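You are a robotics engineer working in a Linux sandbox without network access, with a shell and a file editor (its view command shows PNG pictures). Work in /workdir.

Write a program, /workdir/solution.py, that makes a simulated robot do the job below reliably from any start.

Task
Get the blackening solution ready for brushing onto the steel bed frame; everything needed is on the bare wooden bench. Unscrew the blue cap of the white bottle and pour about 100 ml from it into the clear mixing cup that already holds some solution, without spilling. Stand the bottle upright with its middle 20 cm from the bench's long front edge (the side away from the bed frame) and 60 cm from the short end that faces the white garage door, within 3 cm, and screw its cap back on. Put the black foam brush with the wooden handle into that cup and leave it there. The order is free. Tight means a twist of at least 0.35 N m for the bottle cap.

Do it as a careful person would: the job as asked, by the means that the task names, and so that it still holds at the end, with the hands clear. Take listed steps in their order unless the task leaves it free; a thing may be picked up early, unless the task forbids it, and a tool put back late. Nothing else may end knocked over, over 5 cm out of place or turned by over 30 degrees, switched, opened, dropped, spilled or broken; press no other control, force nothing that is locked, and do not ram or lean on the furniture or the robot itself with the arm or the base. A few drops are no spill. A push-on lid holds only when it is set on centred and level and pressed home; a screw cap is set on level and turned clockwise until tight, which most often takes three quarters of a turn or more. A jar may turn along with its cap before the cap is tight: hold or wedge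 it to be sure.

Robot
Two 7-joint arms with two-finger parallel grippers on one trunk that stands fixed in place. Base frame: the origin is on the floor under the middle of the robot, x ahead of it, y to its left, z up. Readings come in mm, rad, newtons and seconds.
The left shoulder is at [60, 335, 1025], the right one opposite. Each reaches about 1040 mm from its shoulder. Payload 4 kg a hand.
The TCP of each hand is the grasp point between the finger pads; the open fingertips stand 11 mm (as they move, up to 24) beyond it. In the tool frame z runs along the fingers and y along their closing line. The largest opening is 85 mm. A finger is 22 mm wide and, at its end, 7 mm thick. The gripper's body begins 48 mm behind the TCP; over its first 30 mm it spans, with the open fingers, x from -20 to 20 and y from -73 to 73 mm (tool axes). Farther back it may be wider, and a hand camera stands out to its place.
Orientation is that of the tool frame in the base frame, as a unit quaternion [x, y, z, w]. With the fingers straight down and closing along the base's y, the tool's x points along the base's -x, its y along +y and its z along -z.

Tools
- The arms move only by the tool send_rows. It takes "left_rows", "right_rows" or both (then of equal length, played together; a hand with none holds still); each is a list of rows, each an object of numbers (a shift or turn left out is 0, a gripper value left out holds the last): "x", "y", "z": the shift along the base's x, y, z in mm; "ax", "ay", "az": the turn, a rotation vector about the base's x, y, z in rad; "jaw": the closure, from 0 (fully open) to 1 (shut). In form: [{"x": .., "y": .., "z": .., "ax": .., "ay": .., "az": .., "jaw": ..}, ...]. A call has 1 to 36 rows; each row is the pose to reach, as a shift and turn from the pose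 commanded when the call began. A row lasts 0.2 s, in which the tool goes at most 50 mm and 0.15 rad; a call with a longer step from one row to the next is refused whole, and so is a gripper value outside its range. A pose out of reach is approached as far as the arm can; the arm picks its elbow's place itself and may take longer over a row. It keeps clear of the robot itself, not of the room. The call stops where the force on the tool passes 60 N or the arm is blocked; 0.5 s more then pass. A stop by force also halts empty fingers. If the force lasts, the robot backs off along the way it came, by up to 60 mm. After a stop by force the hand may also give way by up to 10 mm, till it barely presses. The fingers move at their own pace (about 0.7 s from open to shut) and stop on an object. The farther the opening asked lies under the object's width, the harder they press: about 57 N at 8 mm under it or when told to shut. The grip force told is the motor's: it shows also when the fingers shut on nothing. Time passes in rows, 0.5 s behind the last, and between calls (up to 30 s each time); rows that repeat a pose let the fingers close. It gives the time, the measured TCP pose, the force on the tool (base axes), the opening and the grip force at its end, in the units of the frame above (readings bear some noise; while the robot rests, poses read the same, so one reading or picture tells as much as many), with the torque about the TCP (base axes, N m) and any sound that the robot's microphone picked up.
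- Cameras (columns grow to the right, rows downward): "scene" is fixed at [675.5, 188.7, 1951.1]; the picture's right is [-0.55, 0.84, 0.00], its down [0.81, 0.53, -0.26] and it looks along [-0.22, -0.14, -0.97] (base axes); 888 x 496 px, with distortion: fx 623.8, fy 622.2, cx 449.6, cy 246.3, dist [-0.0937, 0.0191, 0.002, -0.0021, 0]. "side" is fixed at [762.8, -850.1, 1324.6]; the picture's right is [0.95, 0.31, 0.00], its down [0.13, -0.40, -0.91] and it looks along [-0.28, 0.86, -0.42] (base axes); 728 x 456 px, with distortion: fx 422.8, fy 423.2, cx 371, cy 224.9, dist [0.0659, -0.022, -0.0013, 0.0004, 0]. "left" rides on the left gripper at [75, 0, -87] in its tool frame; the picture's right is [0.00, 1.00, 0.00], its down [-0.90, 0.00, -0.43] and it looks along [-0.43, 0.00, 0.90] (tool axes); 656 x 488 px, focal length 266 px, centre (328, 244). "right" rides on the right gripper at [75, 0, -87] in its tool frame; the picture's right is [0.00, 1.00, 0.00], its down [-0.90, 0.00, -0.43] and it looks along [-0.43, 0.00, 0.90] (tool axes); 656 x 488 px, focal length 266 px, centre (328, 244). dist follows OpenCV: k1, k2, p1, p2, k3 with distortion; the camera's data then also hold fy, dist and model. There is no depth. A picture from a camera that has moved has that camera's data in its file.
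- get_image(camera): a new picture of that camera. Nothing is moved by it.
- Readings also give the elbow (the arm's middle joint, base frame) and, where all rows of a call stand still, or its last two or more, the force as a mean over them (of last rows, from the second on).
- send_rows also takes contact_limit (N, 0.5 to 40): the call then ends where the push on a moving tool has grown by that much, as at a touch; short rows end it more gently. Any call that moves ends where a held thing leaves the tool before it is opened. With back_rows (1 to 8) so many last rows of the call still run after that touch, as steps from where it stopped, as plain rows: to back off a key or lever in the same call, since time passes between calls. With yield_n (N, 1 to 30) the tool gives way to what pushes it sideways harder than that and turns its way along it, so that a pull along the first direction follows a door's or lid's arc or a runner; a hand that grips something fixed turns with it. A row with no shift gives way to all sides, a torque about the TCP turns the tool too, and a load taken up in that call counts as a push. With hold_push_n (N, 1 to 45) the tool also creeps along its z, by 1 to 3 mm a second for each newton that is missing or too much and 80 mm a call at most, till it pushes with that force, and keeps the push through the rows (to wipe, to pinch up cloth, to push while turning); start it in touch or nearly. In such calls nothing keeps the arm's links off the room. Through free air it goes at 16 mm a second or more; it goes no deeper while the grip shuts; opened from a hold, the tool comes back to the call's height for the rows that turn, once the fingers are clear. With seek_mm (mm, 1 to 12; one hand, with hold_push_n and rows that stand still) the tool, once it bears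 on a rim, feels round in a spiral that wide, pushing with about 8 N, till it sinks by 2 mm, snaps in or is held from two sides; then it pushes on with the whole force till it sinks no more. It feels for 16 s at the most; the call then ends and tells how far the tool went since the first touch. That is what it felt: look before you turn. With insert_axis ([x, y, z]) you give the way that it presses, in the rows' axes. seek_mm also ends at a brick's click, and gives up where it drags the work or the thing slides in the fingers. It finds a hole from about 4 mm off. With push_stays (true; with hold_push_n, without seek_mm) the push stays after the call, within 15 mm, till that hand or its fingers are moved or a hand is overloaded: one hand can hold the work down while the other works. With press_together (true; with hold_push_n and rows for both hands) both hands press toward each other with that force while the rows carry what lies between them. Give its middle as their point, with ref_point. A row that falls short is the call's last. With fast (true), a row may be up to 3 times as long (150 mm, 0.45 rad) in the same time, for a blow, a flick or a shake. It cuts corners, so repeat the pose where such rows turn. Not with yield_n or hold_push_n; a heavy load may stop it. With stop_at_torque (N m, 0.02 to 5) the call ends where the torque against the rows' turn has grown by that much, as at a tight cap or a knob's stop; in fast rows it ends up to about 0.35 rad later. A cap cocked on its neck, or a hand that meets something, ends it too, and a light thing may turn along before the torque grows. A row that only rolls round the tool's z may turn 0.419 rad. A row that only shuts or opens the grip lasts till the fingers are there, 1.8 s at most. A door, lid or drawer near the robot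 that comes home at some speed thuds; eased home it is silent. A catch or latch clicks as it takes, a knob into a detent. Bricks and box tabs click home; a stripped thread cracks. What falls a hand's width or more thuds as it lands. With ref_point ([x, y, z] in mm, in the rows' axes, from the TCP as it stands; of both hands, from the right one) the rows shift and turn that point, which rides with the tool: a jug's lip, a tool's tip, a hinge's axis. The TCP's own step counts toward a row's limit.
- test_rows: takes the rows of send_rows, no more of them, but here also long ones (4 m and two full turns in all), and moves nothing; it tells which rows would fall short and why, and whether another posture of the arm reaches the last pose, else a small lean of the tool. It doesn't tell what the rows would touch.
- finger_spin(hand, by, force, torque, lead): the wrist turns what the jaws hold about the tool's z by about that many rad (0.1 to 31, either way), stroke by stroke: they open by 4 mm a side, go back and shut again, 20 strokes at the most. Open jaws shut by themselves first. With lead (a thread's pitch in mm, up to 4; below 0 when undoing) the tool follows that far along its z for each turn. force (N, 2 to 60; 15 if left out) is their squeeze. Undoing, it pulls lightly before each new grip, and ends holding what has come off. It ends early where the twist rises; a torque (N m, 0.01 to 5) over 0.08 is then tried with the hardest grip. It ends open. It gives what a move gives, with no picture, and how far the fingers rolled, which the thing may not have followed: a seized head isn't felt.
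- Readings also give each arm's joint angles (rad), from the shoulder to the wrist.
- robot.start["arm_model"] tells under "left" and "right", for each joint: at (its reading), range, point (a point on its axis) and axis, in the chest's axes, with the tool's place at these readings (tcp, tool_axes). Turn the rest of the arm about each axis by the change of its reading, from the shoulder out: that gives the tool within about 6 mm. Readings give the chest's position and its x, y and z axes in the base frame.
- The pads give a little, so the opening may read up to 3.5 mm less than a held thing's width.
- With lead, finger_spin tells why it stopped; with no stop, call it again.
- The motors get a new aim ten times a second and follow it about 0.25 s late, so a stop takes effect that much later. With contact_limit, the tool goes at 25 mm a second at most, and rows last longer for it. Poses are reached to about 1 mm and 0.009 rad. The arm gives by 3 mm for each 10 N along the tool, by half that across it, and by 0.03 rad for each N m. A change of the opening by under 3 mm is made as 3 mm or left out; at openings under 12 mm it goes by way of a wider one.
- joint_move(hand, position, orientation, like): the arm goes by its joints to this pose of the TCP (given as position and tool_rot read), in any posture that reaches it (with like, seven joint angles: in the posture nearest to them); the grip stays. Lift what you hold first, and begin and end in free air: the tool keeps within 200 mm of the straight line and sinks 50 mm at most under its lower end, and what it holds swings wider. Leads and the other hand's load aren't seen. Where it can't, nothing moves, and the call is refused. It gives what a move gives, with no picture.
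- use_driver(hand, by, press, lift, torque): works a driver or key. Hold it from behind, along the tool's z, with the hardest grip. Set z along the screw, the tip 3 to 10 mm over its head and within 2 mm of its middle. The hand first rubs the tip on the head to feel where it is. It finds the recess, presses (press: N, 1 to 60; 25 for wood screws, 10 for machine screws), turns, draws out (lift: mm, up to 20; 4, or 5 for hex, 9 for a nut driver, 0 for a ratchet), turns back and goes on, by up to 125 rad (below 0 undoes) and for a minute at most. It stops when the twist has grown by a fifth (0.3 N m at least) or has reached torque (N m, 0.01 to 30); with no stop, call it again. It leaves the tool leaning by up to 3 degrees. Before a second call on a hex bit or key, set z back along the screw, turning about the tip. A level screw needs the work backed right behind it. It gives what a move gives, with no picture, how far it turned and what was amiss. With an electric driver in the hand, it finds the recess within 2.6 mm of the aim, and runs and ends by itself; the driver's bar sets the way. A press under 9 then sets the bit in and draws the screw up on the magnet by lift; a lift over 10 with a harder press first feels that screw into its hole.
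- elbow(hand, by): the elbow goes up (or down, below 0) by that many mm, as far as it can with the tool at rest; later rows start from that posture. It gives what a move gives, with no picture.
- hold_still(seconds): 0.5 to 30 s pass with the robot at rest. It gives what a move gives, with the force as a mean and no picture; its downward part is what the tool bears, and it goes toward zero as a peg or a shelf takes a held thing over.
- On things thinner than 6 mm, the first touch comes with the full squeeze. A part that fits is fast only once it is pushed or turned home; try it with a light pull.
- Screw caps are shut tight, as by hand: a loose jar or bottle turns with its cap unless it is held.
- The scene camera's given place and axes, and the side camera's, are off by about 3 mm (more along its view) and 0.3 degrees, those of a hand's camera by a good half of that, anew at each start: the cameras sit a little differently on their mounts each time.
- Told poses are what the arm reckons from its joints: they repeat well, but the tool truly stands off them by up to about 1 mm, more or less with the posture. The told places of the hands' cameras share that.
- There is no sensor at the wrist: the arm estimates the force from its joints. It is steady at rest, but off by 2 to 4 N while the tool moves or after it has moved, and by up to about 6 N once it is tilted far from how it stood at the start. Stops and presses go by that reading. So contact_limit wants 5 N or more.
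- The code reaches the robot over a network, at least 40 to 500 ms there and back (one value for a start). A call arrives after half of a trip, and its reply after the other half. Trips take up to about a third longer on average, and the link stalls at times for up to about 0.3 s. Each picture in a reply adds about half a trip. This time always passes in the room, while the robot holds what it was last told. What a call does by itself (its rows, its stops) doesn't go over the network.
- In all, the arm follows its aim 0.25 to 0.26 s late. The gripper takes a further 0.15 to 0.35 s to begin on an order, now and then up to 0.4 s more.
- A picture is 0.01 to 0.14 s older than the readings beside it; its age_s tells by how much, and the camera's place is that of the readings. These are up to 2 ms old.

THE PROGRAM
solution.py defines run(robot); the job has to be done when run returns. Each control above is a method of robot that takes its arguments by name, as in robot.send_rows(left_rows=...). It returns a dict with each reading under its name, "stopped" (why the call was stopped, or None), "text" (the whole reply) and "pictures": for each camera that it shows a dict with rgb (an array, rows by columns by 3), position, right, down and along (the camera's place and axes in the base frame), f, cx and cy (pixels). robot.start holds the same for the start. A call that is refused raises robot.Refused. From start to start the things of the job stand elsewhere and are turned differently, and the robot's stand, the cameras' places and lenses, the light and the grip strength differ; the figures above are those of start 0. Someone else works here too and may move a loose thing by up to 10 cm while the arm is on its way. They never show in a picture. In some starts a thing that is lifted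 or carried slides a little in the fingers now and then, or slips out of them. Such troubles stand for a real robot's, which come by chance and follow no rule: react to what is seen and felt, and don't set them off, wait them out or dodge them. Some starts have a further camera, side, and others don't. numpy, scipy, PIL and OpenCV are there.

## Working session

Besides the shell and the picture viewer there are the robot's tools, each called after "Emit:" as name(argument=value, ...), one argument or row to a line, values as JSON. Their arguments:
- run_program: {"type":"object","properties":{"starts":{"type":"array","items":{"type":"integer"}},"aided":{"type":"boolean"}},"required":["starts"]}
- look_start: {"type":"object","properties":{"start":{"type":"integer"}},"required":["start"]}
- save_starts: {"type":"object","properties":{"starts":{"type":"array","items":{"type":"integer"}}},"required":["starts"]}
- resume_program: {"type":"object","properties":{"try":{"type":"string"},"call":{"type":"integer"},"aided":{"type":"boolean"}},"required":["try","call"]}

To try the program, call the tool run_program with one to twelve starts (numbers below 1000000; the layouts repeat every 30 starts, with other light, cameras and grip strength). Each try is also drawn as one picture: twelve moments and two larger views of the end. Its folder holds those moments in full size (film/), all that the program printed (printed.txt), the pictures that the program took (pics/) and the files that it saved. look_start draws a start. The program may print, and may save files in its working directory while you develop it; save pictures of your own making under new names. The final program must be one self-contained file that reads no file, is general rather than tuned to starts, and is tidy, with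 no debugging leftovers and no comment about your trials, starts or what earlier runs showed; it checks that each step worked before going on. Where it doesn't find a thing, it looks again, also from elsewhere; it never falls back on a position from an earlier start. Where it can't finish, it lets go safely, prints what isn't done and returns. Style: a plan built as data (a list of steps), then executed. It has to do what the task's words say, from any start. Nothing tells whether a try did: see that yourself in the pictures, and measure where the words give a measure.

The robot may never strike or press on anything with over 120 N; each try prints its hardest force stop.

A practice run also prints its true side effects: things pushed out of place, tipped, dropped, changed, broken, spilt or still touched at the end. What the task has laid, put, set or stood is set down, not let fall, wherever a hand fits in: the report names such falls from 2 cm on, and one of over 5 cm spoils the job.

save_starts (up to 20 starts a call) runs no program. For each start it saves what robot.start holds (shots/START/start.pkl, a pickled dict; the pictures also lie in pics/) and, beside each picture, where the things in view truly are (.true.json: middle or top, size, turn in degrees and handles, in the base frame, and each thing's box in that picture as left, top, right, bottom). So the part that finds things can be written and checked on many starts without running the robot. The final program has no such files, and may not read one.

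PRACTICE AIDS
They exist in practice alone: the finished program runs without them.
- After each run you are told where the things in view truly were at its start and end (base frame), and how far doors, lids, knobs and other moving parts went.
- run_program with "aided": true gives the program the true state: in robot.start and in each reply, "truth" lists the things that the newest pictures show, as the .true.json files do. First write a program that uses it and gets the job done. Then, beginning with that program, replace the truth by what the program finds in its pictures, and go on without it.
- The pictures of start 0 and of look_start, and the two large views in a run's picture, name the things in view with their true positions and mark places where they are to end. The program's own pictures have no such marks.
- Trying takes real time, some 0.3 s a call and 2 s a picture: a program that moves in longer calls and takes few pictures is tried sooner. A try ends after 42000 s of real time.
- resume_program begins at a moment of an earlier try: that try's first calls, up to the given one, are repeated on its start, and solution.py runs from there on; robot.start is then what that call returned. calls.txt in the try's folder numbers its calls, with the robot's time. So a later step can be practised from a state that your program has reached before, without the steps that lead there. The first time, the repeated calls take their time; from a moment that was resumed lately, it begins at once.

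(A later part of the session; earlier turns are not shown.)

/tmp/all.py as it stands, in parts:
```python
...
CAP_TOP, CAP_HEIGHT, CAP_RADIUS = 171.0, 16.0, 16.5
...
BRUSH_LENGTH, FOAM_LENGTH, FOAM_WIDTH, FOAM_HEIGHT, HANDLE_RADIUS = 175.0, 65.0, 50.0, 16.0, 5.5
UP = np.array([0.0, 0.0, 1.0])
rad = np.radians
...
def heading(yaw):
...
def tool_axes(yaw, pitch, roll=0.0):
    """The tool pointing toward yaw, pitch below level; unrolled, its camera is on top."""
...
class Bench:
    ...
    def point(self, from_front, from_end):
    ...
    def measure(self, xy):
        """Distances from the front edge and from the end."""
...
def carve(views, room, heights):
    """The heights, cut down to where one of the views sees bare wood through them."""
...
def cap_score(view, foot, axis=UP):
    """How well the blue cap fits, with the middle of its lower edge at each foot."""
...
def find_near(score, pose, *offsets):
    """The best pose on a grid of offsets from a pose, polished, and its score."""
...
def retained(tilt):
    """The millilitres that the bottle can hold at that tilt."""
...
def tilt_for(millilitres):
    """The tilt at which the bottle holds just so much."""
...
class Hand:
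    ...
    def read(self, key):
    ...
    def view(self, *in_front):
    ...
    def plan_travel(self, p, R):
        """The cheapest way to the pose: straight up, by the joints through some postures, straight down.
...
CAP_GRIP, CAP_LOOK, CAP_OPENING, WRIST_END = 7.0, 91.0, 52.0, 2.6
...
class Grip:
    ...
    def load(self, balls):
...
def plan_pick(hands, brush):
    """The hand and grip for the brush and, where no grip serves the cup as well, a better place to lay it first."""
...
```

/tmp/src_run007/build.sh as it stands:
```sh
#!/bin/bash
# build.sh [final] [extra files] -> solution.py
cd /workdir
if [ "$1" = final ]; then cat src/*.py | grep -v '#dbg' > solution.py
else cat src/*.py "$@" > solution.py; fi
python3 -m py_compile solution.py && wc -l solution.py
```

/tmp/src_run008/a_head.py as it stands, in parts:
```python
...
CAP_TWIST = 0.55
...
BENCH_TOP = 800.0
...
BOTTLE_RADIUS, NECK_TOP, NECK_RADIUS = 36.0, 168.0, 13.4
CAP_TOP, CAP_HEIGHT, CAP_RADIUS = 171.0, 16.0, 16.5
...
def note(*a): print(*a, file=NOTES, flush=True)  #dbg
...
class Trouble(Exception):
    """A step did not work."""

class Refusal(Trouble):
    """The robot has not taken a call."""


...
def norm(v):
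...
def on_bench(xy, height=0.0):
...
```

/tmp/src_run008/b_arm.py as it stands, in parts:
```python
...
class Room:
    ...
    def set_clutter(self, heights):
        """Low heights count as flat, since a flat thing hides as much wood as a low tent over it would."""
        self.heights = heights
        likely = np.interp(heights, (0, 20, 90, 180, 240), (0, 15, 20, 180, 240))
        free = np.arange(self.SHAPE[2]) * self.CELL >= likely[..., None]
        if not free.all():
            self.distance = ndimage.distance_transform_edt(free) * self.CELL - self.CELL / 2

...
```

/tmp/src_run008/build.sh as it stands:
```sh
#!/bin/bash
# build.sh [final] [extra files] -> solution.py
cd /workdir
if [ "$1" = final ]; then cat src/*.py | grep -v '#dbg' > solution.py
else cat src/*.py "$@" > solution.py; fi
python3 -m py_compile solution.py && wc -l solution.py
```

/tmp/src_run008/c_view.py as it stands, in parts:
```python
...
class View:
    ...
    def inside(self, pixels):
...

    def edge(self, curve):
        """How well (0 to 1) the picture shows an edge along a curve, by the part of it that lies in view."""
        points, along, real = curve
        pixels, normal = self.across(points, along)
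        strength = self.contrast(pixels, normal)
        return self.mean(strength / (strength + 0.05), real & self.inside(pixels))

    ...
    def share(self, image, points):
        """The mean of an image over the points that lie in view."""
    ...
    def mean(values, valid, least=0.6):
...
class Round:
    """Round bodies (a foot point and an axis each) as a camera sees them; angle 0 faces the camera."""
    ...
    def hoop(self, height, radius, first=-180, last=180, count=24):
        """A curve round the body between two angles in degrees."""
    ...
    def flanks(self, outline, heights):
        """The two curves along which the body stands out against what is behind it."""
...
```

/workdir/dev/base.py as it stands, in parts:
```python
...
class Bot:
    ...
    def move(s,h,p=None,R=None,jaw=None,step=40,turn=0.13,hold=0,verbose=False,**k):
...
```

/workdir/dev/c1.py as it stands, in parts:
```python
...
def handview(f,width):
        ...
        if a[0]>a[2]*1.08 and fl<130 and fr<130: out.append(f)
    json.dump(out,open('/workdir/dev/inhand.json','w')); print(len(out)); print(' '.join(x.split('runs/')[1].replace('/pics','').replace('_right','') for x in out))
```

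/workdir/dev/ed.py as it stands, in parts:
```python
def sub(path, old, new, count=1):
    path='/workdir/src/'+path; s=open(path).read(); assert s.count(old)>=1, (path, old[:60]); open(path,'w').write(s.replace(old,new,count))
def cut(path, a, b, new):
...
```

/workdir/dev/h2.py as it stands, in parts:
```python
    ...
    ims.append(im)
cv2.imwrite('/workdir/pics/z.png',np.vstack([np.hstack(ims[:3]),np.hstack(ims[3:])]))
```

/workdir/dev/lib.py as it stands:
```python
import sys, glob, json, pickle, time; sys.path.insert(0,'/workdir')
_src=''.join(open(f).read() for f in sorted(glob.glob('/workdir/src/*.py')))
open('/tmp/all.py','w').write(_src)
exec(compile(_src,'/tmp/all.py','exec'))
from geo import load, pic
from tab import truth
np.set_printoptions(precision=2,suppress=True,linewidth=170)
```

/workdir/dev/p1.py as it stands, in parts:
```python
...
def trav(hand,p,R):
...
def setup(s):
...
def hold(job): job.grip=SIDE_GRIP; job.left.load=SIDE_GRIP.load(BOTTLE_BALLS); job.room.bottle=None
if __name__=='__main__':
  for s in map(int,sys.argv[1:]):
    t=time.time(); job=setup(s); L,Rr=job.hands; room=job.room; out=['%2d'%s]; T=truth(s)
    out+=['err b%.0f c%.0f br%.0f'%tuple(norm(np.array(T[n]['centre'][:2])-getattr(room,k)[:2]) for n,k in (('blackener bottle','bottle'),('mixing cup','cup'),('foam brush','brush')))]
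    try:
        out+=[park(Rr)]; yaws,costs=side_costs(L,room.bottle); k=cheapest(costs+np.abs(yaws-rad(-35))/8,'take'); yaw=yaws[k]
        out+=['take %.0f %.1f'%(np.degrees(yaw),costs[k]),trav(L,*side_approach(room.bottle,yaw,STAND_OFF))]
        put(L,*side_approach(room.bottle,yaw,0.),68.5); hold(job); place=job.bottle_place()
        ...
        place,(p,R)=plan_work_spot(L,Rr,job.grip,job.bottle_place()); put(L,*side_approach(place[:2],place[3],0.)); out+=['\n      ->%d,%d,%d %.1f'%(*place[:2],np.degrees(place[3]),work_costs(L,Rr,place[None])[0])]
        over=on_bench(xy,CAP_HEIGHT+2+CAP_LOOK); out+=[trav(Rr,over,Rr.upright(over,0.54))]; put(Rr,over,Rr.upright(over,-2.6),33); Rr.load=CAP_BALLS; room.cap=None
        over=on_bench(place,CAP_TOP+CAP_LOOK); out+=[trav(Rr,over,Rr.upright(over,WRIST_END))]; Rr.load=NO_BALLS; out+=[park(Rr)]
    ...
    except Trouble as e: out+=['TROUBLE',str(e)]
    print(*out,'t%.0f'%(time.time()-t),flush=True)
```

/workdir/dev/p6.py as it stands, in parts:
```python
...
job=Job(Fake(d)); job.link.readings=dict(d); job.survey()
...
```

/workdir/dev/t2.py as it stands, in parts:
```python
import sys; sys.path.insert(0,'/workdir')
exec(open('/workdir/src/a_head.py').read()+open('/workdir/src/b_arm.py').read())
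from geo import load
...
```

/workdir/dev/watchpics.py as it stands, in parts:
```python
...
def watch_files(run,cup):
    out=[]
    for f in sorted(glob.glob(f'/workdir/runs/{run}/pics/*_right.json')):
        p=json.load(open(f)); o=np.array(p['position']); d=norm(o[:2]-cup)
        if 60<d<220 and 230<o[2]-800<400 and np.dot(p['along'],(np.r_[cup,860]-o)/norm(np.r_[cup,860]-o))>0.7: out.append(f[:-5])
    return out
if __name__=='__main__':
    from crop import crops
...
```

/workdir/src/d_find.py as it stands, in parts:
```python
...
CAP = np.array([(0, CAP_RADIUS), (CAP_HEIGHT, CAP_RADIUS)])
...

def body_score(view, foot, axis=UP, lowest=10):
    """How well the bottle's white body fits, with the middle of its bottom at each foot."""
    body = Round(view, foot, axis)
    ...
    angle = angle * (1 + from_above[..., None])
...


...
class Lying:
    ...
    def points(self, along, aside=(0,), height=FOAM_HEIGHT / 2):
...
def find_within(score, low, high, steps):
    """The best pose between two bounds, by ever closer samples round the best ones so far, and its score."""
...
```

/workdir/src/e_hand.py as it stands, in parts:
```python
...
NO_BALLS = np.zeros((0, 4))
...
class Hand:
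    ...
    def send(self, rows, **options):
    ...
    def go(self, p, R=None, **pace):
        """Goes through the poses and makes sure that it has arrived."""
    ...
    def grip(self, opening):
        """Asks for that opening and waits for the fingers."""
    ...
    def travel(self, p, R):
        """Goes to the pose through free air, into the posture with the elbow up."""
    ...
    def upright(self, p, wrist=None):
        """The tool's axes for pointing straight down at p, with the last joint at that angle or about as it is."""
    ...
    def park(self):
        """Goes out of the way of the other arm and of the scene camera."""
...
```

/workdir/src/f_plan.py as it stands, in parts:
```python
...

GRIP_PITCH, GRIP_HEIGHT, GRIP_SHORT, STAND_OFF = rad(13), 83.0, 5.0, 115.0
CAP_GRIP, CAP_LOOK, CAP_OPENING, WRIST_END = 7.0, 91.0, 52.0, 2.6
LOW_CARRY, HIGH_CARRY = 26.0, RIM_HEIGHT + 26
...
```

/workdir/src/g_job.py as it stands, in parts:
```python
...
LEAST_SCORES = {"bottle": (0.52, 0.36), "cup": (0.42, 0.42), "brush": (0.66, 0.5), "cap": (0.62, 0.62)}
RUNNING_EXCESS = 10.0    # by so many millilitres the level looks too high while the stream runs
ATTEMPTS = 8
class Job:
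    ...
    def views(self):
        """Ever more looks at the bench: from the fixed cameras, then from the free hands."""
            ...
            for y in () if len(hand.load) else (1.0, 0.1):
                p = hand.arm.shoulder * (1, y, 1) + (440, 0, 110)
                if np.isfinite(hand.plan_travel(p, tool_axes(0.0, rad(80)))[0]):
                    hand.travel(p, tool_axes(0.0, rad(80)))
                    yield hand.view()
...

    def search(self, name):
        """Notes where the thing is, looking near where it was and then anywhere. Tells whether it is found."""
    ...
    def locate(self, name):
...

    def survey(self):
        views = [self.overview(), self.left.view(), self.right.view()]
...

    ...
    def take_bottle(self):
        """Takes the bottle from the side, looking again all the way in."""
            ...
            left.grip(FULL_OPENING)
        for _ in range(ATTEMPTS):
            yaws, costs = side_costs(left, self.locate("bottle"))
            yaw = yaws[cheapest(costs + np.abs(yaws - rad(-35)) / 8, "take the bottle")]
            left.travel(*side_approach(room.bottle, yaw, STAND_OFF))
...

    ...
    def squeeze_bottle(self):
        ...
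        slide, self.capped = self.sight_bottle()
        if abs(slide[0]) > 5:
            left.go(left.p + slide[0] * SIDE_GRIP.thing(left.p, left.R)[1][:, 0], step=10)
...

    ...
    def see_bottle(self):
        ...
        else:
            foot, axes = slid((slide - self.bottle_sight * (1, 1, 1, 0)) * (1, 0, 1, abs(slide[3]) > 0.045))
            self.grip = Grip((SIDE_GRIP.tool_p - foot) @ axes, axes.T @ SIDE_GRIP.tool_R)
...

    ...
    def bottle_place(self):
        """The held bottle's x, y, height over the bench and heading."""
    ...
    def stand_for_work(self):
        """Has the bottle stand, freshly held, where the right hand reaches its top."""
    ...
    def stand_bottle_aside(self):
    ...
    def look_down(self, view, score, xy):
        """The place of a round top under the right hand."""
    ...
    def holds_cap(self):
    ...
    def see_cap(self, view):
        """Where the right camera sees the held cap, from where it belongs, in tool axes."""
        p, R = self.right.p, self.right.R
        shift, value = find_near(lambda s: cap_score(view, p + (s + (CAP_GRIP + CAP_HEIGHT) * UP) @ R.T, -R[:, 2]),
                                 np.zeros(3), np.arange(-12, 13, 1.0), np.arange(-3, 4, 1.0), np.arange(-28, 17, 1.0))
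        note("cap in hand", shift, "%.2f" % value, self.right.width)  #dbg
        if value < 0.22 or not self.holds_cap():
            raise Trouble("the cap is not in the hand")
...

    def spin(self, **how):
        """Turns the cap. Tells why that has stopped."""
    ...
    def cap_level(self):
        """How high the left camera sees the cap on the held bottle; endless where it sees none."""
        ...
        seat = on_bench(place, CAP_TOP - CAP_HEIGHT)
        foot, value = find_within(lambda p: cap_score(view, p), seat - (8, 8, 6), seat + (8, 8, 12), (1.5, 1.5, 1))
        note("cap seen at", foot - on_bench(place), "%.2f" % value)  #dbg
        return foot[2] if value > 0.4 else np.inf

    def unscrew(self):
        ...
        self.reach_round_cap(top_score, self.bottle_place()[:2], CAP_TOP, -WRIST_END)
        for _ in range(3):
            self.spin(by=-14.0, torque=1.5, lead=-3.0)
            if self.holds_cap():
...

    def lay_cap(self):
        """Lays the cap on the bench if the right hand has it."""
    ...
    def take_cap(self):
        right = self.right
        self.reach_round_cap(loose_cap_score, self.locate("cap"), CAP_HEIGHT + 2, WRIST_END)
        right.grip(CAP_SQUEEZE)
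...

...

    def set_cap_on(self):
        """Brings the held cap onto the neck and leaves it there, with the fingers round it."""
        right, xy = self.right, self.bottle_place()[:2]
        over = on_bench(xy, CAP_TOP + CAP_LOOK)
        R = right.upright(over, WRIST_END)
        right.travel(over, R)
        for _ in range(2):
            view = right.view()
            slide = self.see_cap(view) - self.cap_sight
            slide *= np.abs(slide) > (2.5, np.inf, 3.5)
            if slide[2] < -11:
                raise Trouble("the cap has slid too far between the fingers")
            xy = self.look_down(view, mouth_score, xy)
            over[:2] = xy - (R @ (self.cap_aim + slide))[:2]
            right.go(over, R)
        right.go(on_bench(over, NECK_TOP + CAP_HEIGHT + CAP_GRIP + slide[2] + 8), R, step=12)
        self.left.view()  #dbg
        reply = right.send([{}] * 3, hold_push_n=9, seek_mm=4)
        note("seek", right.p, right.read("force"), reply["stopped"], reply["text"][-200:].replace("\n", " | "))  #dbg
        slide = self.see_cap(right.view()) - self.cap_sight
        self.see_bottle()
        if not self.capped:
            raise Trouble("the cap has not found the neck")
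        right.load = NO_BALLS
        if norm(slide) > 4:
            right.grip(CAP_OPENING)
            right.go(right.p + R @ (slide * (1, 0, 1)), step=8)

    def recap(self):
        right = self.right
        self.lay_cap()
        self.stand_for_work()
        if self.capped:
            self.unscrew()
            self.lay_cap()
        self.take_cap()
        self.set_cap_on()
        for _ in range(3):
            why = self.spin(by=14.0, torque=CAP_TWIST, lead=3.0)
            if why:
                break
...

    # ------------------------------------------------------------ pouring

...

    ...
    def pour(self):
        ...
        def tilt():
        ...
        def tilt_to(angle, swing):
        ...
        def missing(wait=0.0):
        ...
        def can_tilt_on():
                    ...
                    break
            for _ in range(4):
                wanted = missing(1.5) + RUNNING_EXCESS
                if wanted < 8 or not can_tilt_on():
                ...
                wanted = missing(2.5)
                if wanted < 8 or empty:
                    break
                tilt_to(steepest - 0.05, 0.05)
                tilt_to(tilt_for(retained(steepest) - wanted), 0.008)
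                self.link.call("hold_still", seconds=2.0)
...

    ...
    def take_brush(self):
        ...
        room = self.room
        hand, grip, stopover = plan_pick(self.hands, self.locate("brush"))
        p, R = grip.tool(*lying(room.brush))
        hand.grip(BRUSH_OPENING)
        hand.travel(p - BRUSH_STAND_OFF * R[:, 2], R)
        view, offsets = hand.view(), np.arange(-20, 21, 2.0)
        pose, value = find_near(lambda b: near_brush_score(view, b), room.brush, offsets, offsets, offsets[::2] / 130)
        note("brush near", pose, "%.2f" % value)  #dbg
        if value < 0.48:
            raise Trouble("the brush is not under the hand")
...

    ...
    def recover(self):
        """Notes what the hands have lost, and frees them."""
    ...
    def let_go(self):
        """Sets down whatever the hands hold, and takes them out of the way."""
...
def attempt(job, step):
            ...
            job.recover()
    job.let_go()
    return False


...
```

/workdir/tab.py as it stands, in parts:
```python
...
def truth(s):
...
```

```bash
cd /workdir && grep -l MOVED runs/*/notes.txt runs/*/printed.txt; grep -h MOVED runs/00[78]*/notes.txt runs/00[78]*/printed.txt | head; grep -n -A14 "put the brush" runs/009_start13/notes.txt | cut -c1-170 | head -40; python - <<'E'
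import sys; sys.path.insert(0,'/workdir')
from tab import truth
for s in range(30):
    T=truth(s)
    b=T.get('bare bench top')
    import numpy as np
    print(s,[ (n[:3],T[n]['centre'][:2]) for n in ('blackener bottle','mixing cup','foam brush')], b and b['top'][:2])
E
```

```text
runs/009_start13/notes.txt
101:t 336 ===== put the brush into the cup
102-t 336 cup far [607.79 124.51] 0.70
103-t 336 brush far [ 657.02 -394.5     0.7 ] 0.89
104-brush direct 0.05 right [-72.     0.    18.35] [ 0.  0. -1.] [-1. -0. -0.]
105-right travel [ 599.46 -441.07  926.35] cost 0.37 0.0 0.0 1 [-0.2   0.67 -0.    1.3  -0.    1.18 -2.24]
106-brush near [ 655.41 -397.53    0.67] 0.78
107-handle [0.1  0.57 0.25] [ 657.29 -400.09    0.68] 0.055465540947719286
108-TROUBLE the handle is not between the fingers
109:t 352 ===== put the brush into the cup
110-t 352 cup far [607.79 124.51] 0.70
111-t 352 brush far [ 625.15 -306.85    0.67] 0.87
112-MOVED brush [ 654.73 -394.93    0.7 ] [ 625.15 -306.85    0.67]
113-brush direct 0.05 right [-72.     0.    18.35] [ 0.  0. -1.] [-1. -0. -0.]
114-right travel [ 568.52 -351.32  926.35] cost 0.19 110.0 0.0 1 [-0.04  0.57 -0.    1.47 -0.    1.1  -2.43]
115-brush near [ 623.15 -308.85    0.66] 0.80
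116-handle [ 0.59  0.09 -0.65] [ 623.07 -309.54    0.64] 0.37063560942496615
117-brush width 9.9 [ 566.8 -352.8  826. ]
118-dip right 0.054751206754237815 3.5604716740684323 0.0
119-right travel [ 590.81  117.1  1112.5 ] cost 1.12 180.0 50.0 2 [ 0.91  0.49 -0.    1.93 -0.63 -0.94  0.4 ]
120-t 382 bottle far [ 707.51 -100.34] 0.76
121-t 382 cup far [607.55 124.51] 0.76
122-bare at cup 0.14
123-t 387 bottle far [ 707.29 -100.34] 0.76
0 [('bla', [602.0, -19.0]), ('mix', [563.0, 337.0]), ('foa', [607.0, -312.0])] [855.0, -115.0]
1 [('bla', [666.0, -140.0]), ('mix', [607.0, 358.0]), ('foa', [606.0, -284.0])] [855.0, -65.0]
2 [('bla', [727.0, -157.0]), ('mix', [597.0, 124.0]), ('foa', [704.0, -305.0])] [905.0, -115.0]
3 [('bla', [677.0, -25.0]), ('mix', [682.0, 354.0]), ('foa', [716.0, -264.0])] [955.0, -165.0]
4 [('bla', [691.0, 119.0]), ('mix', [696.0, 340.0]), ('foa', [727.0, -449.0])] [955.0, -115.0]
5 [('bla', [641.0, 5.0]), ('mix', [762.0, 239.0]), ('foa', [671.0, -344.0])] [955.0, -115.0]
6 [('bla', [638.0, 238.0]), ('mix', [630.0, 407.0]), ('foa', [556.0, -417.0])] [905.0, -115.0]
7 [('bla', [585.0, -82.0]), ('mix', [554.0, 115.0]), ('foa', [692.0, -272.0])] [905.0, -115.0]
8 [('bla', [759.0, 84.0]), ('mix', [631.0, 342.0]), ('foa', [797.0, -263.0])] [955.0, -115.0]
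9 [('bla', [568.0, -116.0]), ('mix', [641.0, 52.0]), ('foa', [631.0, -527.0])] [905.0, -165.0]
10 [('bla', [696.0, -2.0]), ('mix', [651.0, 238.0]), ('foa', [668.0, -248.0])] [905.0, -115.0]
11 [('bla', [502.0, 19.0]), ('mix', [621.0, 499.0]), ('foa', [602.0, -373.0])] [855.0, -65.0]
12 [('bla', [757.0, 12.0]), ('mix', [695.0, 415.0]), ('foa', [683.0, -314.0])] [955.0, -115.0]
13 [('bla', [657.0, -63.0]), ('mix', [609.0, 124.0]), ('foa', [659.0, -397.0])] [905.0, -165.0]
14 [('bla', [641.0, -106.0]), ('mix', [609.0, 251.0]), ('foa', [661.0, -480.0])] [905.0, -165.0]
15 [('bla', [605.0, 139.0]), ('mix', [623.0, 325.0]), ('foa', [761.0, -222.0])] [955.0, -65.0]
16 [('bla', [683.0, -90.0]), ('mix', [514.0, 256.0]), ('foa', [592.0, -467.0])] [855.0, -115.0]
17 [('bla', [699.0, -185.0]), ('mix', [684.0, 109.0]), ('foa', [615.0, -409.0])] None
18 [('bla', [697.0, 62.0]), ('mix', [571.0, 69.0]), ('foa', [631.0, -195.0])] None
19 [('bla', [680.0, -247.0]), ('mix', [600.0, 38.0]), ('foa', [521.0, -532.0])] [855.0, -165.0]
20 [('bla', [601.0, 88.0]), ('mix', [560.0, 345.0]), ('foa', [608.0, -209.0])] [905.0, -65.0]
21 [('bla', [551.0, 78.0]), ('mix', [611.0, 259.0]), ('foa', [625.0, -318.0])] [905.0, -65.0]
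22 [('bla', [622.0, 34.0]), ('mix', [690.0, 307.0]), ('foa', [550.0, -328.0])] [905.0, -165.0]
23 [('bla', [601.0, 207.0]), ('mix', [715.0, 102.0]), ('foa', [596.0, 14.0])] [955.0, -115.0]
24 [('bla', [678.0, 120.0]), ('mix', [552.0, 334.0]), ('foa', [588.0, -360.0])] [905.0, -65.0]
25 [('bla', [688.0, -25.0]), ('mix', [600.0, 321.0]), ('foa', [672.0, -290.0])] [905.0, -165.0]
26 [('bla', [583.0, 13.0]), ('mix', [671.0, 136.0]), ('foa', [607.0, -263.0])] [905.0, -115.0]
27 [('bla', [744.0, 98.0]), ('mix', [597.0, 362.0]), ('foa', [690.0, -414.0])] [955.0, -115.0]
28 [('bla', [683.0, 19.0]), ('mix', [747.0, 160.0]), ('foa', [757.0, -254.0])] [955.0, -65.0]
29 [('bla', [673.0, 23.0]), ('mix', [729.0, 310.0]), ('foa', [591.0, -343.0])] [955.0, -115.0]
```

```bash
cd /workdir && cp -r src /tmp/src_run009 && cat dev/ed.py && cat > /tmp/e1.py <<'E'
import sys; sys.path.insert(0,'/workdir/dev')
def sub(f,a,b):
    p='/workdir/src/'+f; s=open(p).read(); assert s.count(a)==1,(f,a,s.count(a)); open(p,'w').write(s.replace(a,b))
sub('c_view.py','''    def edge(self, curve):
        """How well (0 to 1) the picture shows an edge along a curve, by the part of it that lies in view."""''','''    def edge(self, curve, faint=0.05):
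        """How well (0 to 1) the picture shows an edge along a curve, by the part of it that lies in view."""''')
sub('c_view.py','return self.mean(strength / (strength + 0.05), real & self.inside(pixels))','return self.mean(strength / (strength + faint), real & self.inside(pixels))')
sub('d_find.py','''def body_score(view, foot, axis=UP, lowest=10):''','''def held_cap_score(view, foot, axis):
    """How well the cap fits, for the camera of the hand that holds it."""
    cap = Round(view, foot, axis)
    blue = view.share(view.blue, cap.points(CAP_HEIGHT, 13, rad(np.arange(0, 360, 30.0))))
    top, skirt = cap.hoop(CAP_HEIGHT, CAP_RADIUS - 0.5, count=36), cap.hoop(0, CAP_RADIUS - 0.5, -55, 55, 12)
    return (0.5 + 0.5 * blue) * (2 * view.edge(top, 0.1) + view.edge(skirt, 0.1)) / 3


def worn_cap_score(view, foot):
    """How well the upright cap fits, for the camera of the hand that holds the bottle."""
    cap = Round(view, foot)
    blue = view.share(view.blue, cap.points(CAP_HEIGHT / 2, CAP_RADIUS, rad(np.arange(-50, 51, 10.0))))
    edges = (view.edge(cap.hoop(0, CAP_RADIUS, -65, 65, 20), 0.15) + view.edge(cap.flanks(CAP, np.arange(2, 15, 1.5)), 0.15)
             + 0.5 * view.edge(cap.hoop(CAP_HEIGHT, CAP_RADIUS - 0.5, 100, 260, 12), 0.15))
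    return (0.25 + 0.75 * blue) * edges / 2.5


def body_score(view, foot, axis=UP, lowest=10):''')
E
python /tmp/e1.py && cd dev && cat > c4.py <<'E'
from c1 import *
F=json.load(open('inhand.json'))+['/workdir/runs/009_start12/pics/148_right','/workdir/runs/008_start8/pics/146_right','/workdir/runs/008_start8/pics/145_right','/workdir/runs/009_start21/pics/152_right','/workdir/runs/009_start21/pics/153_right']
F=sorted(f for f in F if os.path.exists(f+'.png'))
last=None
for f in F:
    v,p,R=handview(f,33)
    s,val=find_within(lambda s:held_cap_score(v,p+(s+(CAP_GRIP+CAP_HEIGHT)*UP)@R.T,-R[:,2]),(-10,-4,-22),(10,4,16),(1,0.7,1.5))
    r=f.split('/')[3]
    if r!=last: print('\n'+r,end=' ')
    last=r; print('%s:%.1f,%.1f(%.2f)'%(f[-9:-6],s[0],s[2],val),end=' ')
E
python c4.py
```

```text
def sub(path, old, new, count=1):
    path='/workdir/src/'+path; s=open(path).read(); assert s.count(old)>=1, (path, old[:60]); open(path,'w').write(s.replace(old,new,count))
def cut(path, a, b, new):
    path='/workdir/src/'+path; s=open(path).read(); i=s.index(a); j=s.index(b,i) if b else len(s); open(path,'w').write(s[:i]+new+s[j:])

007_start0 035:-0.5,13.1(0.64) 
007_start1 044:-1.1,3.4(0.58) 048:-1.1,3.4(0.65) 122:-1.1,3.4(0.60) 124:-0.9,3.0(0.62) 154:1.2,-26.1(0.19) 162:-7.7,-5.7(0.14) 170:-7.2,-5.4(0.15) 178:-10.4,-1.6(0.14) 185:2.7,22.1(0.18) 191:-8.9,-4.2(0.14) 199:0.1,-17.9(0.14) 207:-4.7,-9.3(0.15) 215:-10.3,-2.4(0.14) 222:-2.5,17.2(0.18) 228:-4.3,-9.6(0.14) 236:-10.5,-1.5(0.15) 244:-4.9,-10.6(0.15) 252:-1.6,-15.6(0.14) 259:-1.4,14.2(0.18) 265:-12.0,1.0(0.15) 273:2.5,-21.0(0.15) 281:-4.3,-11.3(0.14) 289:0.7,-18.3(0.14) 296:-1.2,13.7(0.17) 
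007_start10 045:-1.7,2.5(0.53) 049:-1.1,2.3(0.64) 117:-1.6,2.8(0.57) 119:-1.3,2.5(0.57) 
007_start11 045:1.1,-0.3(0.51) 049:0.7,0.2(0.62) 125:1.3,-0.7(0.54) 127:1.4,-0.9(0.54) 
007_start2 044:-3.6,1.2(0.62) 048:-3.6,1.2(0.67) 115:-3.7,1.2(0.63) 117:-3.6,1.2(0.63) 179:-5.7,-26.6(0.06) 216:-8.7,-25.4(0.06) 253:-9.5,-24.4(0.06) 290:-9.8,-23.9(0.05) 
007_start3 046:1.9,2.3(0.56) 050:1.4,3.2(0.58) 072:1.7,2.8(0.60) 090:1.9,2.6(0.60) 108:1.8,2.7(0.60) 125:1.7,2.7(0.60) 142:1.9,2.3(0.55) 144:2.0,2.0(0.57) 
007_start4 045:3.1,-1.3(0.58) 049:3.1,-1.3(0.63) 133:2.7,-0.8(0.61) 135:2.8,-1.0(0.61) 
007_start5 046:0.8,-0.1(0.61) 050:0.9,-0.1(0.62) 066:1.2,-0.3(0.66) 081:1.2,-0.4(0.65) 154:0.7,0.0(0.63) 156:0.7,-0.0(0.64) 
007_start6 050:1.0,2.9(0.67) 069:1.9,2.0(0.57) 087:2.0,1.8(0.58) 104:2.0,1.8(0.58) 121:2.0,1.8(0.58) 138:1.0,2.9(0.60) 140:1.1,2.8(0.59) 
007_start7 032:-0.8,4.1(0.53) 036:-0.8,4.1(0.68) 105:-0.8,3.6(0.61) 107:-0.7,3.4(0.61) 
007_start8 044:2.2,1.4(0.63) 048:2.4,1.3(0.66) 067:2.6,-3.4(0.66) 085:2.8,-3.6(0.60) 102:2.0,-10.8(0.57) 119:0.7,-18.2(0.57) 136:-0.0,-24.7(0.39) 138:0.8,-25.2(0.39) 
007_start9 038:1.3,-2.5(0.64) 053:1.6,-2.8(0.64) 068:1.6,-2.8(0.64) 083:1.6,-2.8(0.64) 098:1.6,-2.7(0.64) 114:1.2,-2.5(0.58) 116:1.1,-2.4(0.57) 
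008_start0 038:-0.1,3.8(0.60) 158:-1.3,5.1(0.62) 199:-3.8,7.1(0.65) 232:0.3,4.0(0.57) 
008_start1 050:-0.9,2.5(0.62) 143:0.4,5.0(0.61) 150:0.2,5.0(0.64) 152:0.2,5.0(0.63) 158:0.2,5.2(0.65) 185:0.0,-25.8(0.19) 
008_start7 039:-0.7,4.7(0.55) 132:0.1,5.5(0.58) 139:-0.2,10.0(0.67) 141:-0.0,9.7(0.67) 147:0.2,9.9(0.65) 177:-1.2,4.6(0.58) 192:0.6,5.5(0.59) 199:-0.1,6.4(0.65) 201:-0.0,6.4(0.66) 207:-0.0,6.4(0.66) 235:-0.7,4.3(0.58) 250:-0.1,5.2(0.58) 257:-0.9,6.2(0.66) 259:-0.5,5.4(0.64) 264:-0.4,5.4(0.64) 292:-1.9,2.2(0.58) 307:-0.1,5.6(0.59) 313:-0.7,2.0(0.64) 316:-0.6,1.9(0.63) 321:-0.4,1.8(0.66) 351:-0.9,4.2(0.57) 366:-0.0,5.2(0.60) 372:-0.7,4.3(0.64) 374:-0.5,4.1(0.63) 380:-0.4,3.8(0.64) 
008_start8 050:1.4,-0.7(0.60) 150:3.8,3.1(0.68) 152:3.8,3.2(0.67) 158:3.9,3.0(0.62) 
009_start12 053:-2.9,1.8(0.56) 148:-4.3,3.2(0.47) 152:-5.9,11.6(0.61) 154:-5.9,11.7(0.60) 161:-5.8,11.4(0.63) 
009_start13 052:0.9,1.5(0.63) 148:0.5,2.0(0.55) 153:0.5,2.0(0.61) 155:0.7,1.8(0.62) 160:0.4,2.2(0.59) 
009_start14 039:1.9,0.6(0.65) 136:1.0,1.3(0.60) 141:0.8,1.3(0.61) 143:0.8,1.4(0.59) 148:0.8,1.5(0.61) 
009_start15 052:0.9,0.6(0.60) 145:2.9,0.1(0.55) 150:2.1,4.5(0.68) 152:2.1,4.4(0.67) 158:2.2,0.4(0.58) 
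009_start16 053:-0.6,4.7(0.69) 147:-0.4,6.1(0.65) 152:-1.1,7.0(0.66) 154:-1.0,6.9(0.63) 160:-0.6,5.4(0.65) 
009_start17 053:0.5,2.8(0.67) 146:-1.3,5.5(0.62) 151:-1.5,5.4(0.64) 153:-1.6,5.4(0.66) 159:-1.6,5.4(0.65) 
009_start19 040:-1.7,1.6(0.66) 137:-2.7,3.9(0.65) 142:-3.0,4.4(0.64) 144:-3.2,4.5(0.64) 150:-2.9,4.2(0.64) 
009_start20 053:-2.3,-2.7(0.48) 151:-3.0,2.9(0.56) 155:-3.3,-0.3(0.52) 158:-2.9,-1.0(0.55) 164:-3.4,-4.3(0.54) 
009_start21 052:-1.5,3.1(0.56) 153:-0.2,4.1(0.48) 157:-0.4,4.3(0.58) 159:-0.3,4.1(0.57) 165:-0.4,4.4(0.59) 
009_start22 053:-3.9,4.3(0.58) 149:-3.0,3.5(0.53) 153:-3.3,3.6(0.64) 155:-3.7,4.3(0.63) 161:-3.5,4.3(0.63) 
009_start23 055:-1.3,3.8(0.52) 144:-1.7,4.9(0.47) 148:-2.5,6.0(0.59) 151:-2.6,6.0(0.60) 157:-2.4,5.9(0.60) 
```

```bash
cd /workdir && cat > /tmp/e2.py <<'E'
def sub(f,a,b):
    p='/workdir/src/'+f; s=open(p).read(); assert s.count(a)==1,(f,a,s.count(a)); open(p,'w').write(s.replace(a,b))
def cut(f,a,b,new):
    p='/workdir/src/'+f; s=open(p).read(); i=s.index(a); j=s.index(b,i); open(p,'w').write(s[:i]+new+s[j:])
J='g_job.py'
cut(J,'''        shift, value = find_near(lambda s: cap_score(view, p + (s''','''        note("cap in hand"''','''        shift, value = find_within(lambda s: held_cap_score(view, p + (s + (CAP_GRIP + CAP_HEIGHT) * UP) @ R.T, -R[:, 2]),
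                                   (-10, -4, -22), (10, 4, 16), (1, 0.7, 1.5))
''')
sub(J,'if value < 0.22 or not self.holds_cap():','if value < 0.3 or not self.holds_cap():')
sub(J,'''find_within(lambda p: cap_score(view, p), seat - (8, 8, 6), seat + (8, 8, 12), (1.5, 1.5, 1))''','''find_within(lambda p: worn_cap_score(view, p), seat - (16, 16, 8), seat + (16, 16, 14), (1.5, 1.5, 1))''')
sub(J,'return foot[2] if value > 0.4 else np.inf','return foot[2] if value > 0.35 else np.inf')
cut(J,'''    def set_cap_on(self):''','''    # ------------------------------------------------------------ pouring''','''    def set_cap_on(self):
        """Brings the held cap down over the neck and leaves it there, with the fingers round it."""
        right, xy = self.right, self.bottle_place()[:2]
        over, on_rim = on_bench(xy, CAP_TOP + CAP_LOOK), NECK_TOP + CAP_HEIGHT + CAP_GRIP + BENCH_SHY
        R = right.upright(over, WRIST_END)
        right.travel(over, R)
        for _ in range(2):
            view = right.view()
            slide = self.see_cap(view) - self.cap_sight
            if slide[2] < -11:
                raise Trouble("the cap has slid too far between the fingers")
            xy = self.look_down(view, mouth_score, xy)
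            over[:2] = xy - (R @ (self.cap_aim + slide * (abs(slide[0]) > 2.5, 0, 0)))[:2]
            right.go(over, R)
        right.go(on_bench(over, on_rim + slide[2] + 6), R, step=12)
        self.left.view()  #dbg
        reply = right.send([{}] * 3, hold_push_n=9, seek_mm=4)
        note("seek", right.p, right.read("force"), reply["stopped"], reply["text"][-200:].replace("\\n", " | "))  #dbg
        slide = self.see_cap(right.view()) - self.cap_sight
        note("sunk %.1f" % (BENCH_TOP + on_rim + slide[2] - right.p[2]))  #dbg
        if right.p[2] > BENCH_TOP + on_rim + slide[2] - 5:
            right.go(over, R, step=12)
            raise Trouble("the cap has not gone over the neck")
        right.load, self.capped = NO_BALLS, True
        if norm(slide) > 4:
            right.grip(CAP_OPENING)
            right.go(right.p + R @ (slide * (1, 0, 1)), step=8)

    def recap(self):
        right = self.right
        self.lay_cap()
        self.take_bottle()
        if not self.capped and not self.search("cap"):
            self.stand_bottle_aside()
            self.locate("cap")
        self.stand_for_work()
        if self.capped:
            self.unscrew()
            self.lay_cap()
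        self.take_cap()
        self.set_cap_on()
        for _ in range(3):
            why = self.spin(by=14.0, torque=CAP_TWIST, lead=3.0)
            if why:
                break
        right.grip(CAP_OPENING)
        right.go(on_bench(right.p, CAP_TOP + CAP_LOOK), step=15)
        if "twist" not in why or not self.cap_level() < min(self.cap_seat + 2.5, BENCH_TOP + CAP_TOP):
            raise Trouble("the cap has not gone home")
        right.park()

''')
sub(J,'self.locate("cap"), CAP_HEIGHT + 2, WRIST_END)','self.locate("cap"), CAP_HEIGHT + BENCH_SHY, WRIST_END)')
sub('f_plan.py','CAP_GRIP, CAP_LOOK, CAP_OPENING, WRIST_END = 7.0, 91.0, 52.0, 2.6','CAP_GRIP, CAP_LOOK, CAP_OPENING, BENCH_SHY, WRIST_END = 7.0, 91.0, 52.0, 2.0, 2.6')
sub('f_plan.py','STAND_OFF = rad(13), 83.0, 5.0, 115.0','STAND_OFF = rad(13), 83.0, 2.0, 115.0')
# bottle grip
sub(J,'if abs(slide[0]) > 5:','if abs(slide[0]) > 4:')
sub(J,'(slide - self.bottle_sight * (1, 1, 1, 0))','(slide - self.bottle_sight * (0, 0, 1, 0))')
# pouring
sub(J,'RUNNING_EXCESS = 10.0 ','RUNNING_EXCESS = 14.0 ')
cut(J,'''            for _ in range(4):
                wanted = missing(1.5)''','''            for _ in range(3):
                steepest''','''            keep = []
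            for _ in range(4):
                keep.append(retained(tilt()) - missing(1.5) - RUNNING_EXCESS)
                if retained(tilt()) < np.mean(keep[-2:]) + 6 or not can_tilt_on():
                    break
                tilt_to(tilt_for(np.mean(keep[-2:])), 0.006)
''')
sub(J,'''                if wanted < 8 or empty:
                    break
                tilt_to(steepest - 0.05, 0.05)
                tilt_to(tilt_for(retained(steepest) - wanted), 0.008)''','''                if wanted < 9 or empty:
                    break
                tilt_to(steepest - 0.05, 0.05)
                tilt_to(tilt_for(retained(steepest) - 0.8 * wanted), 0.008)''')
# clutter
sub('b_arm.py','(0, 20, 90, 180, 240), (0, 15, 20, 180, 240)','(0, 20, 140, 200, 240), (0, 15, 25, 200, 240)')
sub('a_head.py','''class Refusal(Trouble):''','''class NoWay(Trouble):
    """The room, as far as it is known, leaves no way for a move."""


class Refusal(Trouble):''')
import re
for f in ('e_hand.py','f_plan.py'):
    p='/workdir/src/'+f; s=open(p).read(); s,n=re.subn(r'Trouble\((f?"there is no)',r'NoWay(\1',s); print(f,n); open(p,'w').write(s)
sub(J,'''    def survey(self):''','''    def look_around(self):
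        """Cuts the clutter down to what further looks leave of it."""
        for view in self.views():
            self.room.set_clutter(carve([view], self.room, self.room.heights))

    def survey(self):''')
cut(J,'''    for _ in range(ATTEMPTS):
        try:
            note("t %.0f" % job''','''    job.let_go()''','''    troubles = [None]
    for _ in range(ATTEMPTS):
        try:
            note("t %.0f" % job.link.readings["clock"], "=====", step.what)  #dbg
            if troubles[-1] is NoWay and troubles.count(NoWay) == 1:
                job.look_around()
            step.do(job)
            return True
        except Trouble as trouble:
            print(f"Trying to {step.what}: {trouble}.")
            note("TROUBLE", trouble)  #dbg
            troubles.append(type(trouble))
            job.recover()
''')
E
python /tmp/e2.py && src/build.sh && sed -i 's/CAP_HEIGHT+2+CAP_LOOK/CAP_HEIGHT+2+CAP_LOOK/' dev/p1.py && cd dev && python p6.py | tail -12
```

```text
e_hand.py 1
f_plan.py 4
2034 solution.py
-105 [ 28.99  10.36 -10.92 -34.72] [14.3  21.75 12.35 11.72] [39.26 21.75 12.35 11.72] [-0.04  1.47  0.    0.46  1.9  -1.77 -1.14]
-100 [58.32 49.25 35.24 15.09] [13.28 19.12 10.05  9.11] [42.25 19.12 10.05  9.11] [-0.05  1.37  0.    0.71  1.88 -1.65 -1.02]
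-95 [72.82 64.97 56.59 47.51] [ 8.89 23.24 18.99 19.15] [47.5  26.54 18.99 19.15] [-0.06  1.3   0.    0.89  1.84 -1.56 -0.93]
-90 [85.75 78.69 71.3  63.47] [ 2.8  18.5  38.54 40.32] [59.19 43.12 38.54 40.32] [-0.07  1.24  0.    1.05  1.78 -1.47 -0.85]
-85 [97.28 90.81 84.14 77.18] [-3.   14.05 31.11 58.06] [61.8  64.89 60.7  61.67] [-0.07  1.19  0.    1.19  1.71 -1.39 -0.78]
[ inf  inf  inf  inf 1.59 0.95  inf  inf]
-105 [ 28.99  10.37 -10.92 -34.72] [14.35 31.19 26.58 23.47] [39.07 31.19 26.58 23.47] [-0.04  1.47  0.    0.46  1.9  -1.77 -1.14]
-100 [58.32 49.26 35.24 15.1 ] [13.33 28.23 34.61 30.85] [44.8  38.82 34.61 30.85] [-0.05  1.37  0.    0.71  1.88 -1.65 -1.02]
-95 [72.82 64.97 56.59 47.52] [ 8.9  23.27 45.45 43.01] [51.5  47.89 45.45 43.01] [-0.06  1.3   0.    0.89  1.84 -1.56 -0.93]
-90 [85.75 78.7  71.3  63.47] [ 2.82 18.52 38.86 58.03] [58.95 58.   58.01 58.03] [-0.07  1.24  0.    1.05  1.78 -1.47 -0.85]
-85 [97.28 90.81 84.14 77.18] [-2.98 14.08 31.11 58.04] [61.71 64.8  60.63 61.59] [-0.07  1.19  0.    1.19  1.71 -1.39 -0.78]
[ inf  inf  inf  inf 1.41 0.95  inf  inf]
```

```bash
cd /workdir/dev && python - <<'E'
s=open('p1.py').read()
i=s.index("if __name__=='__main__':")
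body=s[s.index("    try:\n        out+=[park(Rr)]"):s.index("    print(*out,'t%.0f'")]
open('p1.py','w').write(s[:i]+"def chain(job,out):\n    L,Rr=job.hands; room=job.room\n"+body+"    return out\n"+'''if __name__=='__main__':
  for s in map(int,sys.argv[1:]):
    t=time.time(); job=setup(s); room=job.room; out=['%2d'%s]; T=truth(s)
    out+=['err b%.0f c%.0f br%.0f'%tuple(norm(np.array(T[n]['centre'][:2])-getattr(room,k)[:2]) for n,k in (('blackener bottle','bottle'),('mixing cup','cup'),('foam brush','brush')))]
    print(*chain(job,out),'t%.0f'%(time.time()-t),flush=True)
''')
E
cat > p7.py <<'E'
# planner on random layouts: p7.py seed count
from p1 import *
rnd=np.random.default_rng(int(sys.argv[1]))
for n in range(int(sys.argv[2])):
    s=int(rnd.integers(40)); job=setup(s); room=job.room; B=room.bench
    while True:
        b=B.point(rnd.uniform(45,240),rnd.uniform(280,780)); c=B.point(rnd.uniform(55,235),rnd.uniform(90,520)); r=np.r_[B.point(rnd.uniform(60,245),rnd.uniform(520,1040)),rnd.uniform(-3.14,3.14)]
        g=B.point(200.,600.); pts=r[:2]+np.linspace(-87,87,8)[:,None]*heading(r[2])[:2]
        if norm(b-c)>115 and norm(pts-b).min()>70 and norm(pts-c).min()>85 and norm(c-g)>125 and norm(pts-g).min()>55 and B.measure(pts)[:,0].min()>8 and B.measure(pts)[:,0].max()<290: break
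    room.bottle,room.cup,room.brush=b,c,r
    out=chain(job,[]); bad='TROUBLE' in out
    print('BAD' if bad else 'ok',s,'front %.0f'%B.corner[0],np.round(b),np.round(c),np.round(r,1),out[-1] if bad else '','| RELAY' if 'relay' in out else '',flush=True)
E
(OMP_NUM_THREADS=1 timeout 560 python p7.py 1 200 > /tmp/mc1.txt 2>&1 &) ; OMP_NUM_THREADS=1 timeout 560 python p7.py 2 200 > /tmp/mc2.txt 2>&1; cat /tmp/mc1.txt /tmp/mc2.txt | cut -d' ' -f1 | sort | uniq -c; grep -h -v "^ok" /tmp/mc[12].txt; grep -c RELAY /tmp/mc[12].txt
```

```text
      6 BAD
    216 ok
BAD 22 front 505 [700.  97.] [612.  -2.] [ 630.3 -171.2    1.4] there is no way to goal 
BAD 26 front 508 [705. 257.] [592. 412.] [ 632.1 -159.1    1.6] there is no way to pour into the cup and watch it 
BAD 14 front 509 [718. 196.] [657. 301.] [ 648.6 -133.6    2.5] there is no way to take the brush 
BAD 26 front 508 [ 735. -145.] [669. 433.] [ 696.7 -484.3   -1.2] there is no way to pour into the cup and watch it 
BAD 4 front 557 [765. 154.] [691. 271.] [707.7   6.4  -2.1] there is no way to take the brush 
BAD 26 front 508 [631.  14.] [606. 441.] [ 702.5 -377.8   -2. ] there is no way to pour into the cup and watch it 
/tmp/mc1.txt:2
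/tmp/mc2.txt:6
```

```bash
cd /workdir/dev && cat > p6.py <<'E'
from p1 import *
ims=[]
for s in range(40):
    j=setup(s); h=j.room.heights
    im=cv2.applyColorMap(cv2.resize(np.uint8(h)[::-1][10:],None,fx=2.2,fy=2.2,interpolation=cv2.INTER_NEAREST),cv2.COLORMAP_JET)
    cv2.line(im,(0,int(55*2.2)),(400,int(55*2.2)),(255,255,255),1); cv2.putText(im,str(s),(3,135),0,0.5,(255,255,255),1); ims.append(im)
cv2.imwrite('/workdir/pics/z.png',np.vstack([np.hstack(ims[i:i+5]) for i in range(0,40,5)]))
E
python p6.py
```

```text
(no output)
```

View /workdir/pics/z.png

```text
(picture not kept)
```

```bash
cd /workdir && cat > /tmp/e3.py <<'E'
def sub(f,a,b):
    p='/workdir/src/'+f; s=open(p).read(); assert s.count(a)==1,(f,a,s.count(a)); open(p,'w').write(s.replace(a,b))
J='g_job.py'
sub(J,'''                p = hand.arm.shoulder * (1, y, 1) + (440, 0, 110)
                if np.isfinite(hand.plan_travel(p, tool_axes(0.0, rad(80)))[0]):
                    hand.travel(p, tool_axes(0.0, rad(80)))''','''                p, R = hand.arm.shoulder * (1, y, 1) + (450, 0, 110), tool_axes(0.0, rad(66))
                if np.isfinite(hand.plan_travel(p, R)[0]):
                    hand.travel(p, R)''')
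sub(J,'''        hand, grip, stopover = plan_pick(self.hands, self.locate("brush"))
''','''        try:
            hand, grip, stopover = plan_pick(self.hands, self.locate("brush"))
        except NoWay:
            if room.bottle is not None and norm(room.bottle - room.brush[:2]) < BRUSH_LENGTH:
                self.take_bottle()
                self.stand_bottle_aside()
            raise
''')
E
python /tmp/e3.py && src/build.sh && cd dev && python p1.py 18 26 | cut -c1-200 && python - <<'E'
from p1 import *
for s in (18,7,26):
    j=setup(s)
    for h in j.hands: park(h)
    for h in j.hands:
        for y in (1.0,0.1):
            p, R = h.arm.shoulder * (1, y, 1) + (450, 0, 110), tool_axes(0.0, rad(66)); print(s,h.name,y,trav(h,p,R),park(h))
E
```

```text
2040 solution.py
18 err b8 c7 br7 0.2(0,0,0.6) take -95 1.0 1.0(0,110,3.9) here inf ->618,-308,-50 0.0 lift 50 0.4(0,50,1.8) cap 623,-608 0.5(50,50,0.5) 0.2(0,0,0.7) pour plan cost 0.34 yaw -59 side 1 eye 100 277 0.4(
      ->578,-98,-5 0.1 0.2(0,0,1.2) 0.9(0,50,5.2) 0.3(0,0,1.0) goal gap 30 yaw 29 lift 26 1.0(110,0,3.1) brush direct 0.18 right 0.6(0,0,5.1) dip 0.1 192 0 1.1(180,50,3.6) 0.6(50,0,2.7) t6
26 err b5 c5 br7 0.2(0,0,1.2) take 5 0.0 0.7(0,110,3.1) here 0.9 ->581,-103,10 0.0 lift 26 0.4(0,0,1.9) cap 626,-433 0.5(50,50,0.6) 0.2(0,0,0.6) pour plan cost 0.07 yaw -29 side 1 eye 100 277 0.5(0,50
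      ->581,-103,-20 0.0 0.2(0,0,0.9) 0.9(0,50,5.2) 0.3(0,0,1.0) goal gap 35 yaw -14 lift 26 0.8(260,0,2.9) brush direct 0.00 right 0.4(0,0,3.1) dip 0.0 216 0 1.0(180,50,2.2v) 0.7(110,0,2.8) t4
18 left 1.0 0.3(0,0,2.4) 0.2(0,0,0.6)
18 left 0.1 0.3(0,0,1.4) 0.3(0,0,1.4)
18 right 1.0 0.3(0,0,2.4) 0.2(0,0,0.6)
18 right 0.1 0.3(0,0,1.4) 0.3(0,0,1.4)
7 left 1.0 0.3(0,0,2.4) 0.2(0,0,0.6)
7 left 0.1 0.3(0,0,1.4) 0.3(0,0,1.4)
7 right 1.0 0.3(0,0,2.4) 0.2(0,0,0.6)
7 right 0.1 0.3(0,0,1.4) 0.3(0,0,1.4)
26 left 1.0 0.3(0,0,2.4) 0.2(0,0,0.6)
26 left 0.1 0.3(0,0,1.4) 0.3(0,0,1.4)
26 right 1.0 0.3(0,0,2.4) 0.2(0,0,0.6)
26 right 0.1 0.3(0,0,1.4) 0.3(0,0,1.4)
```

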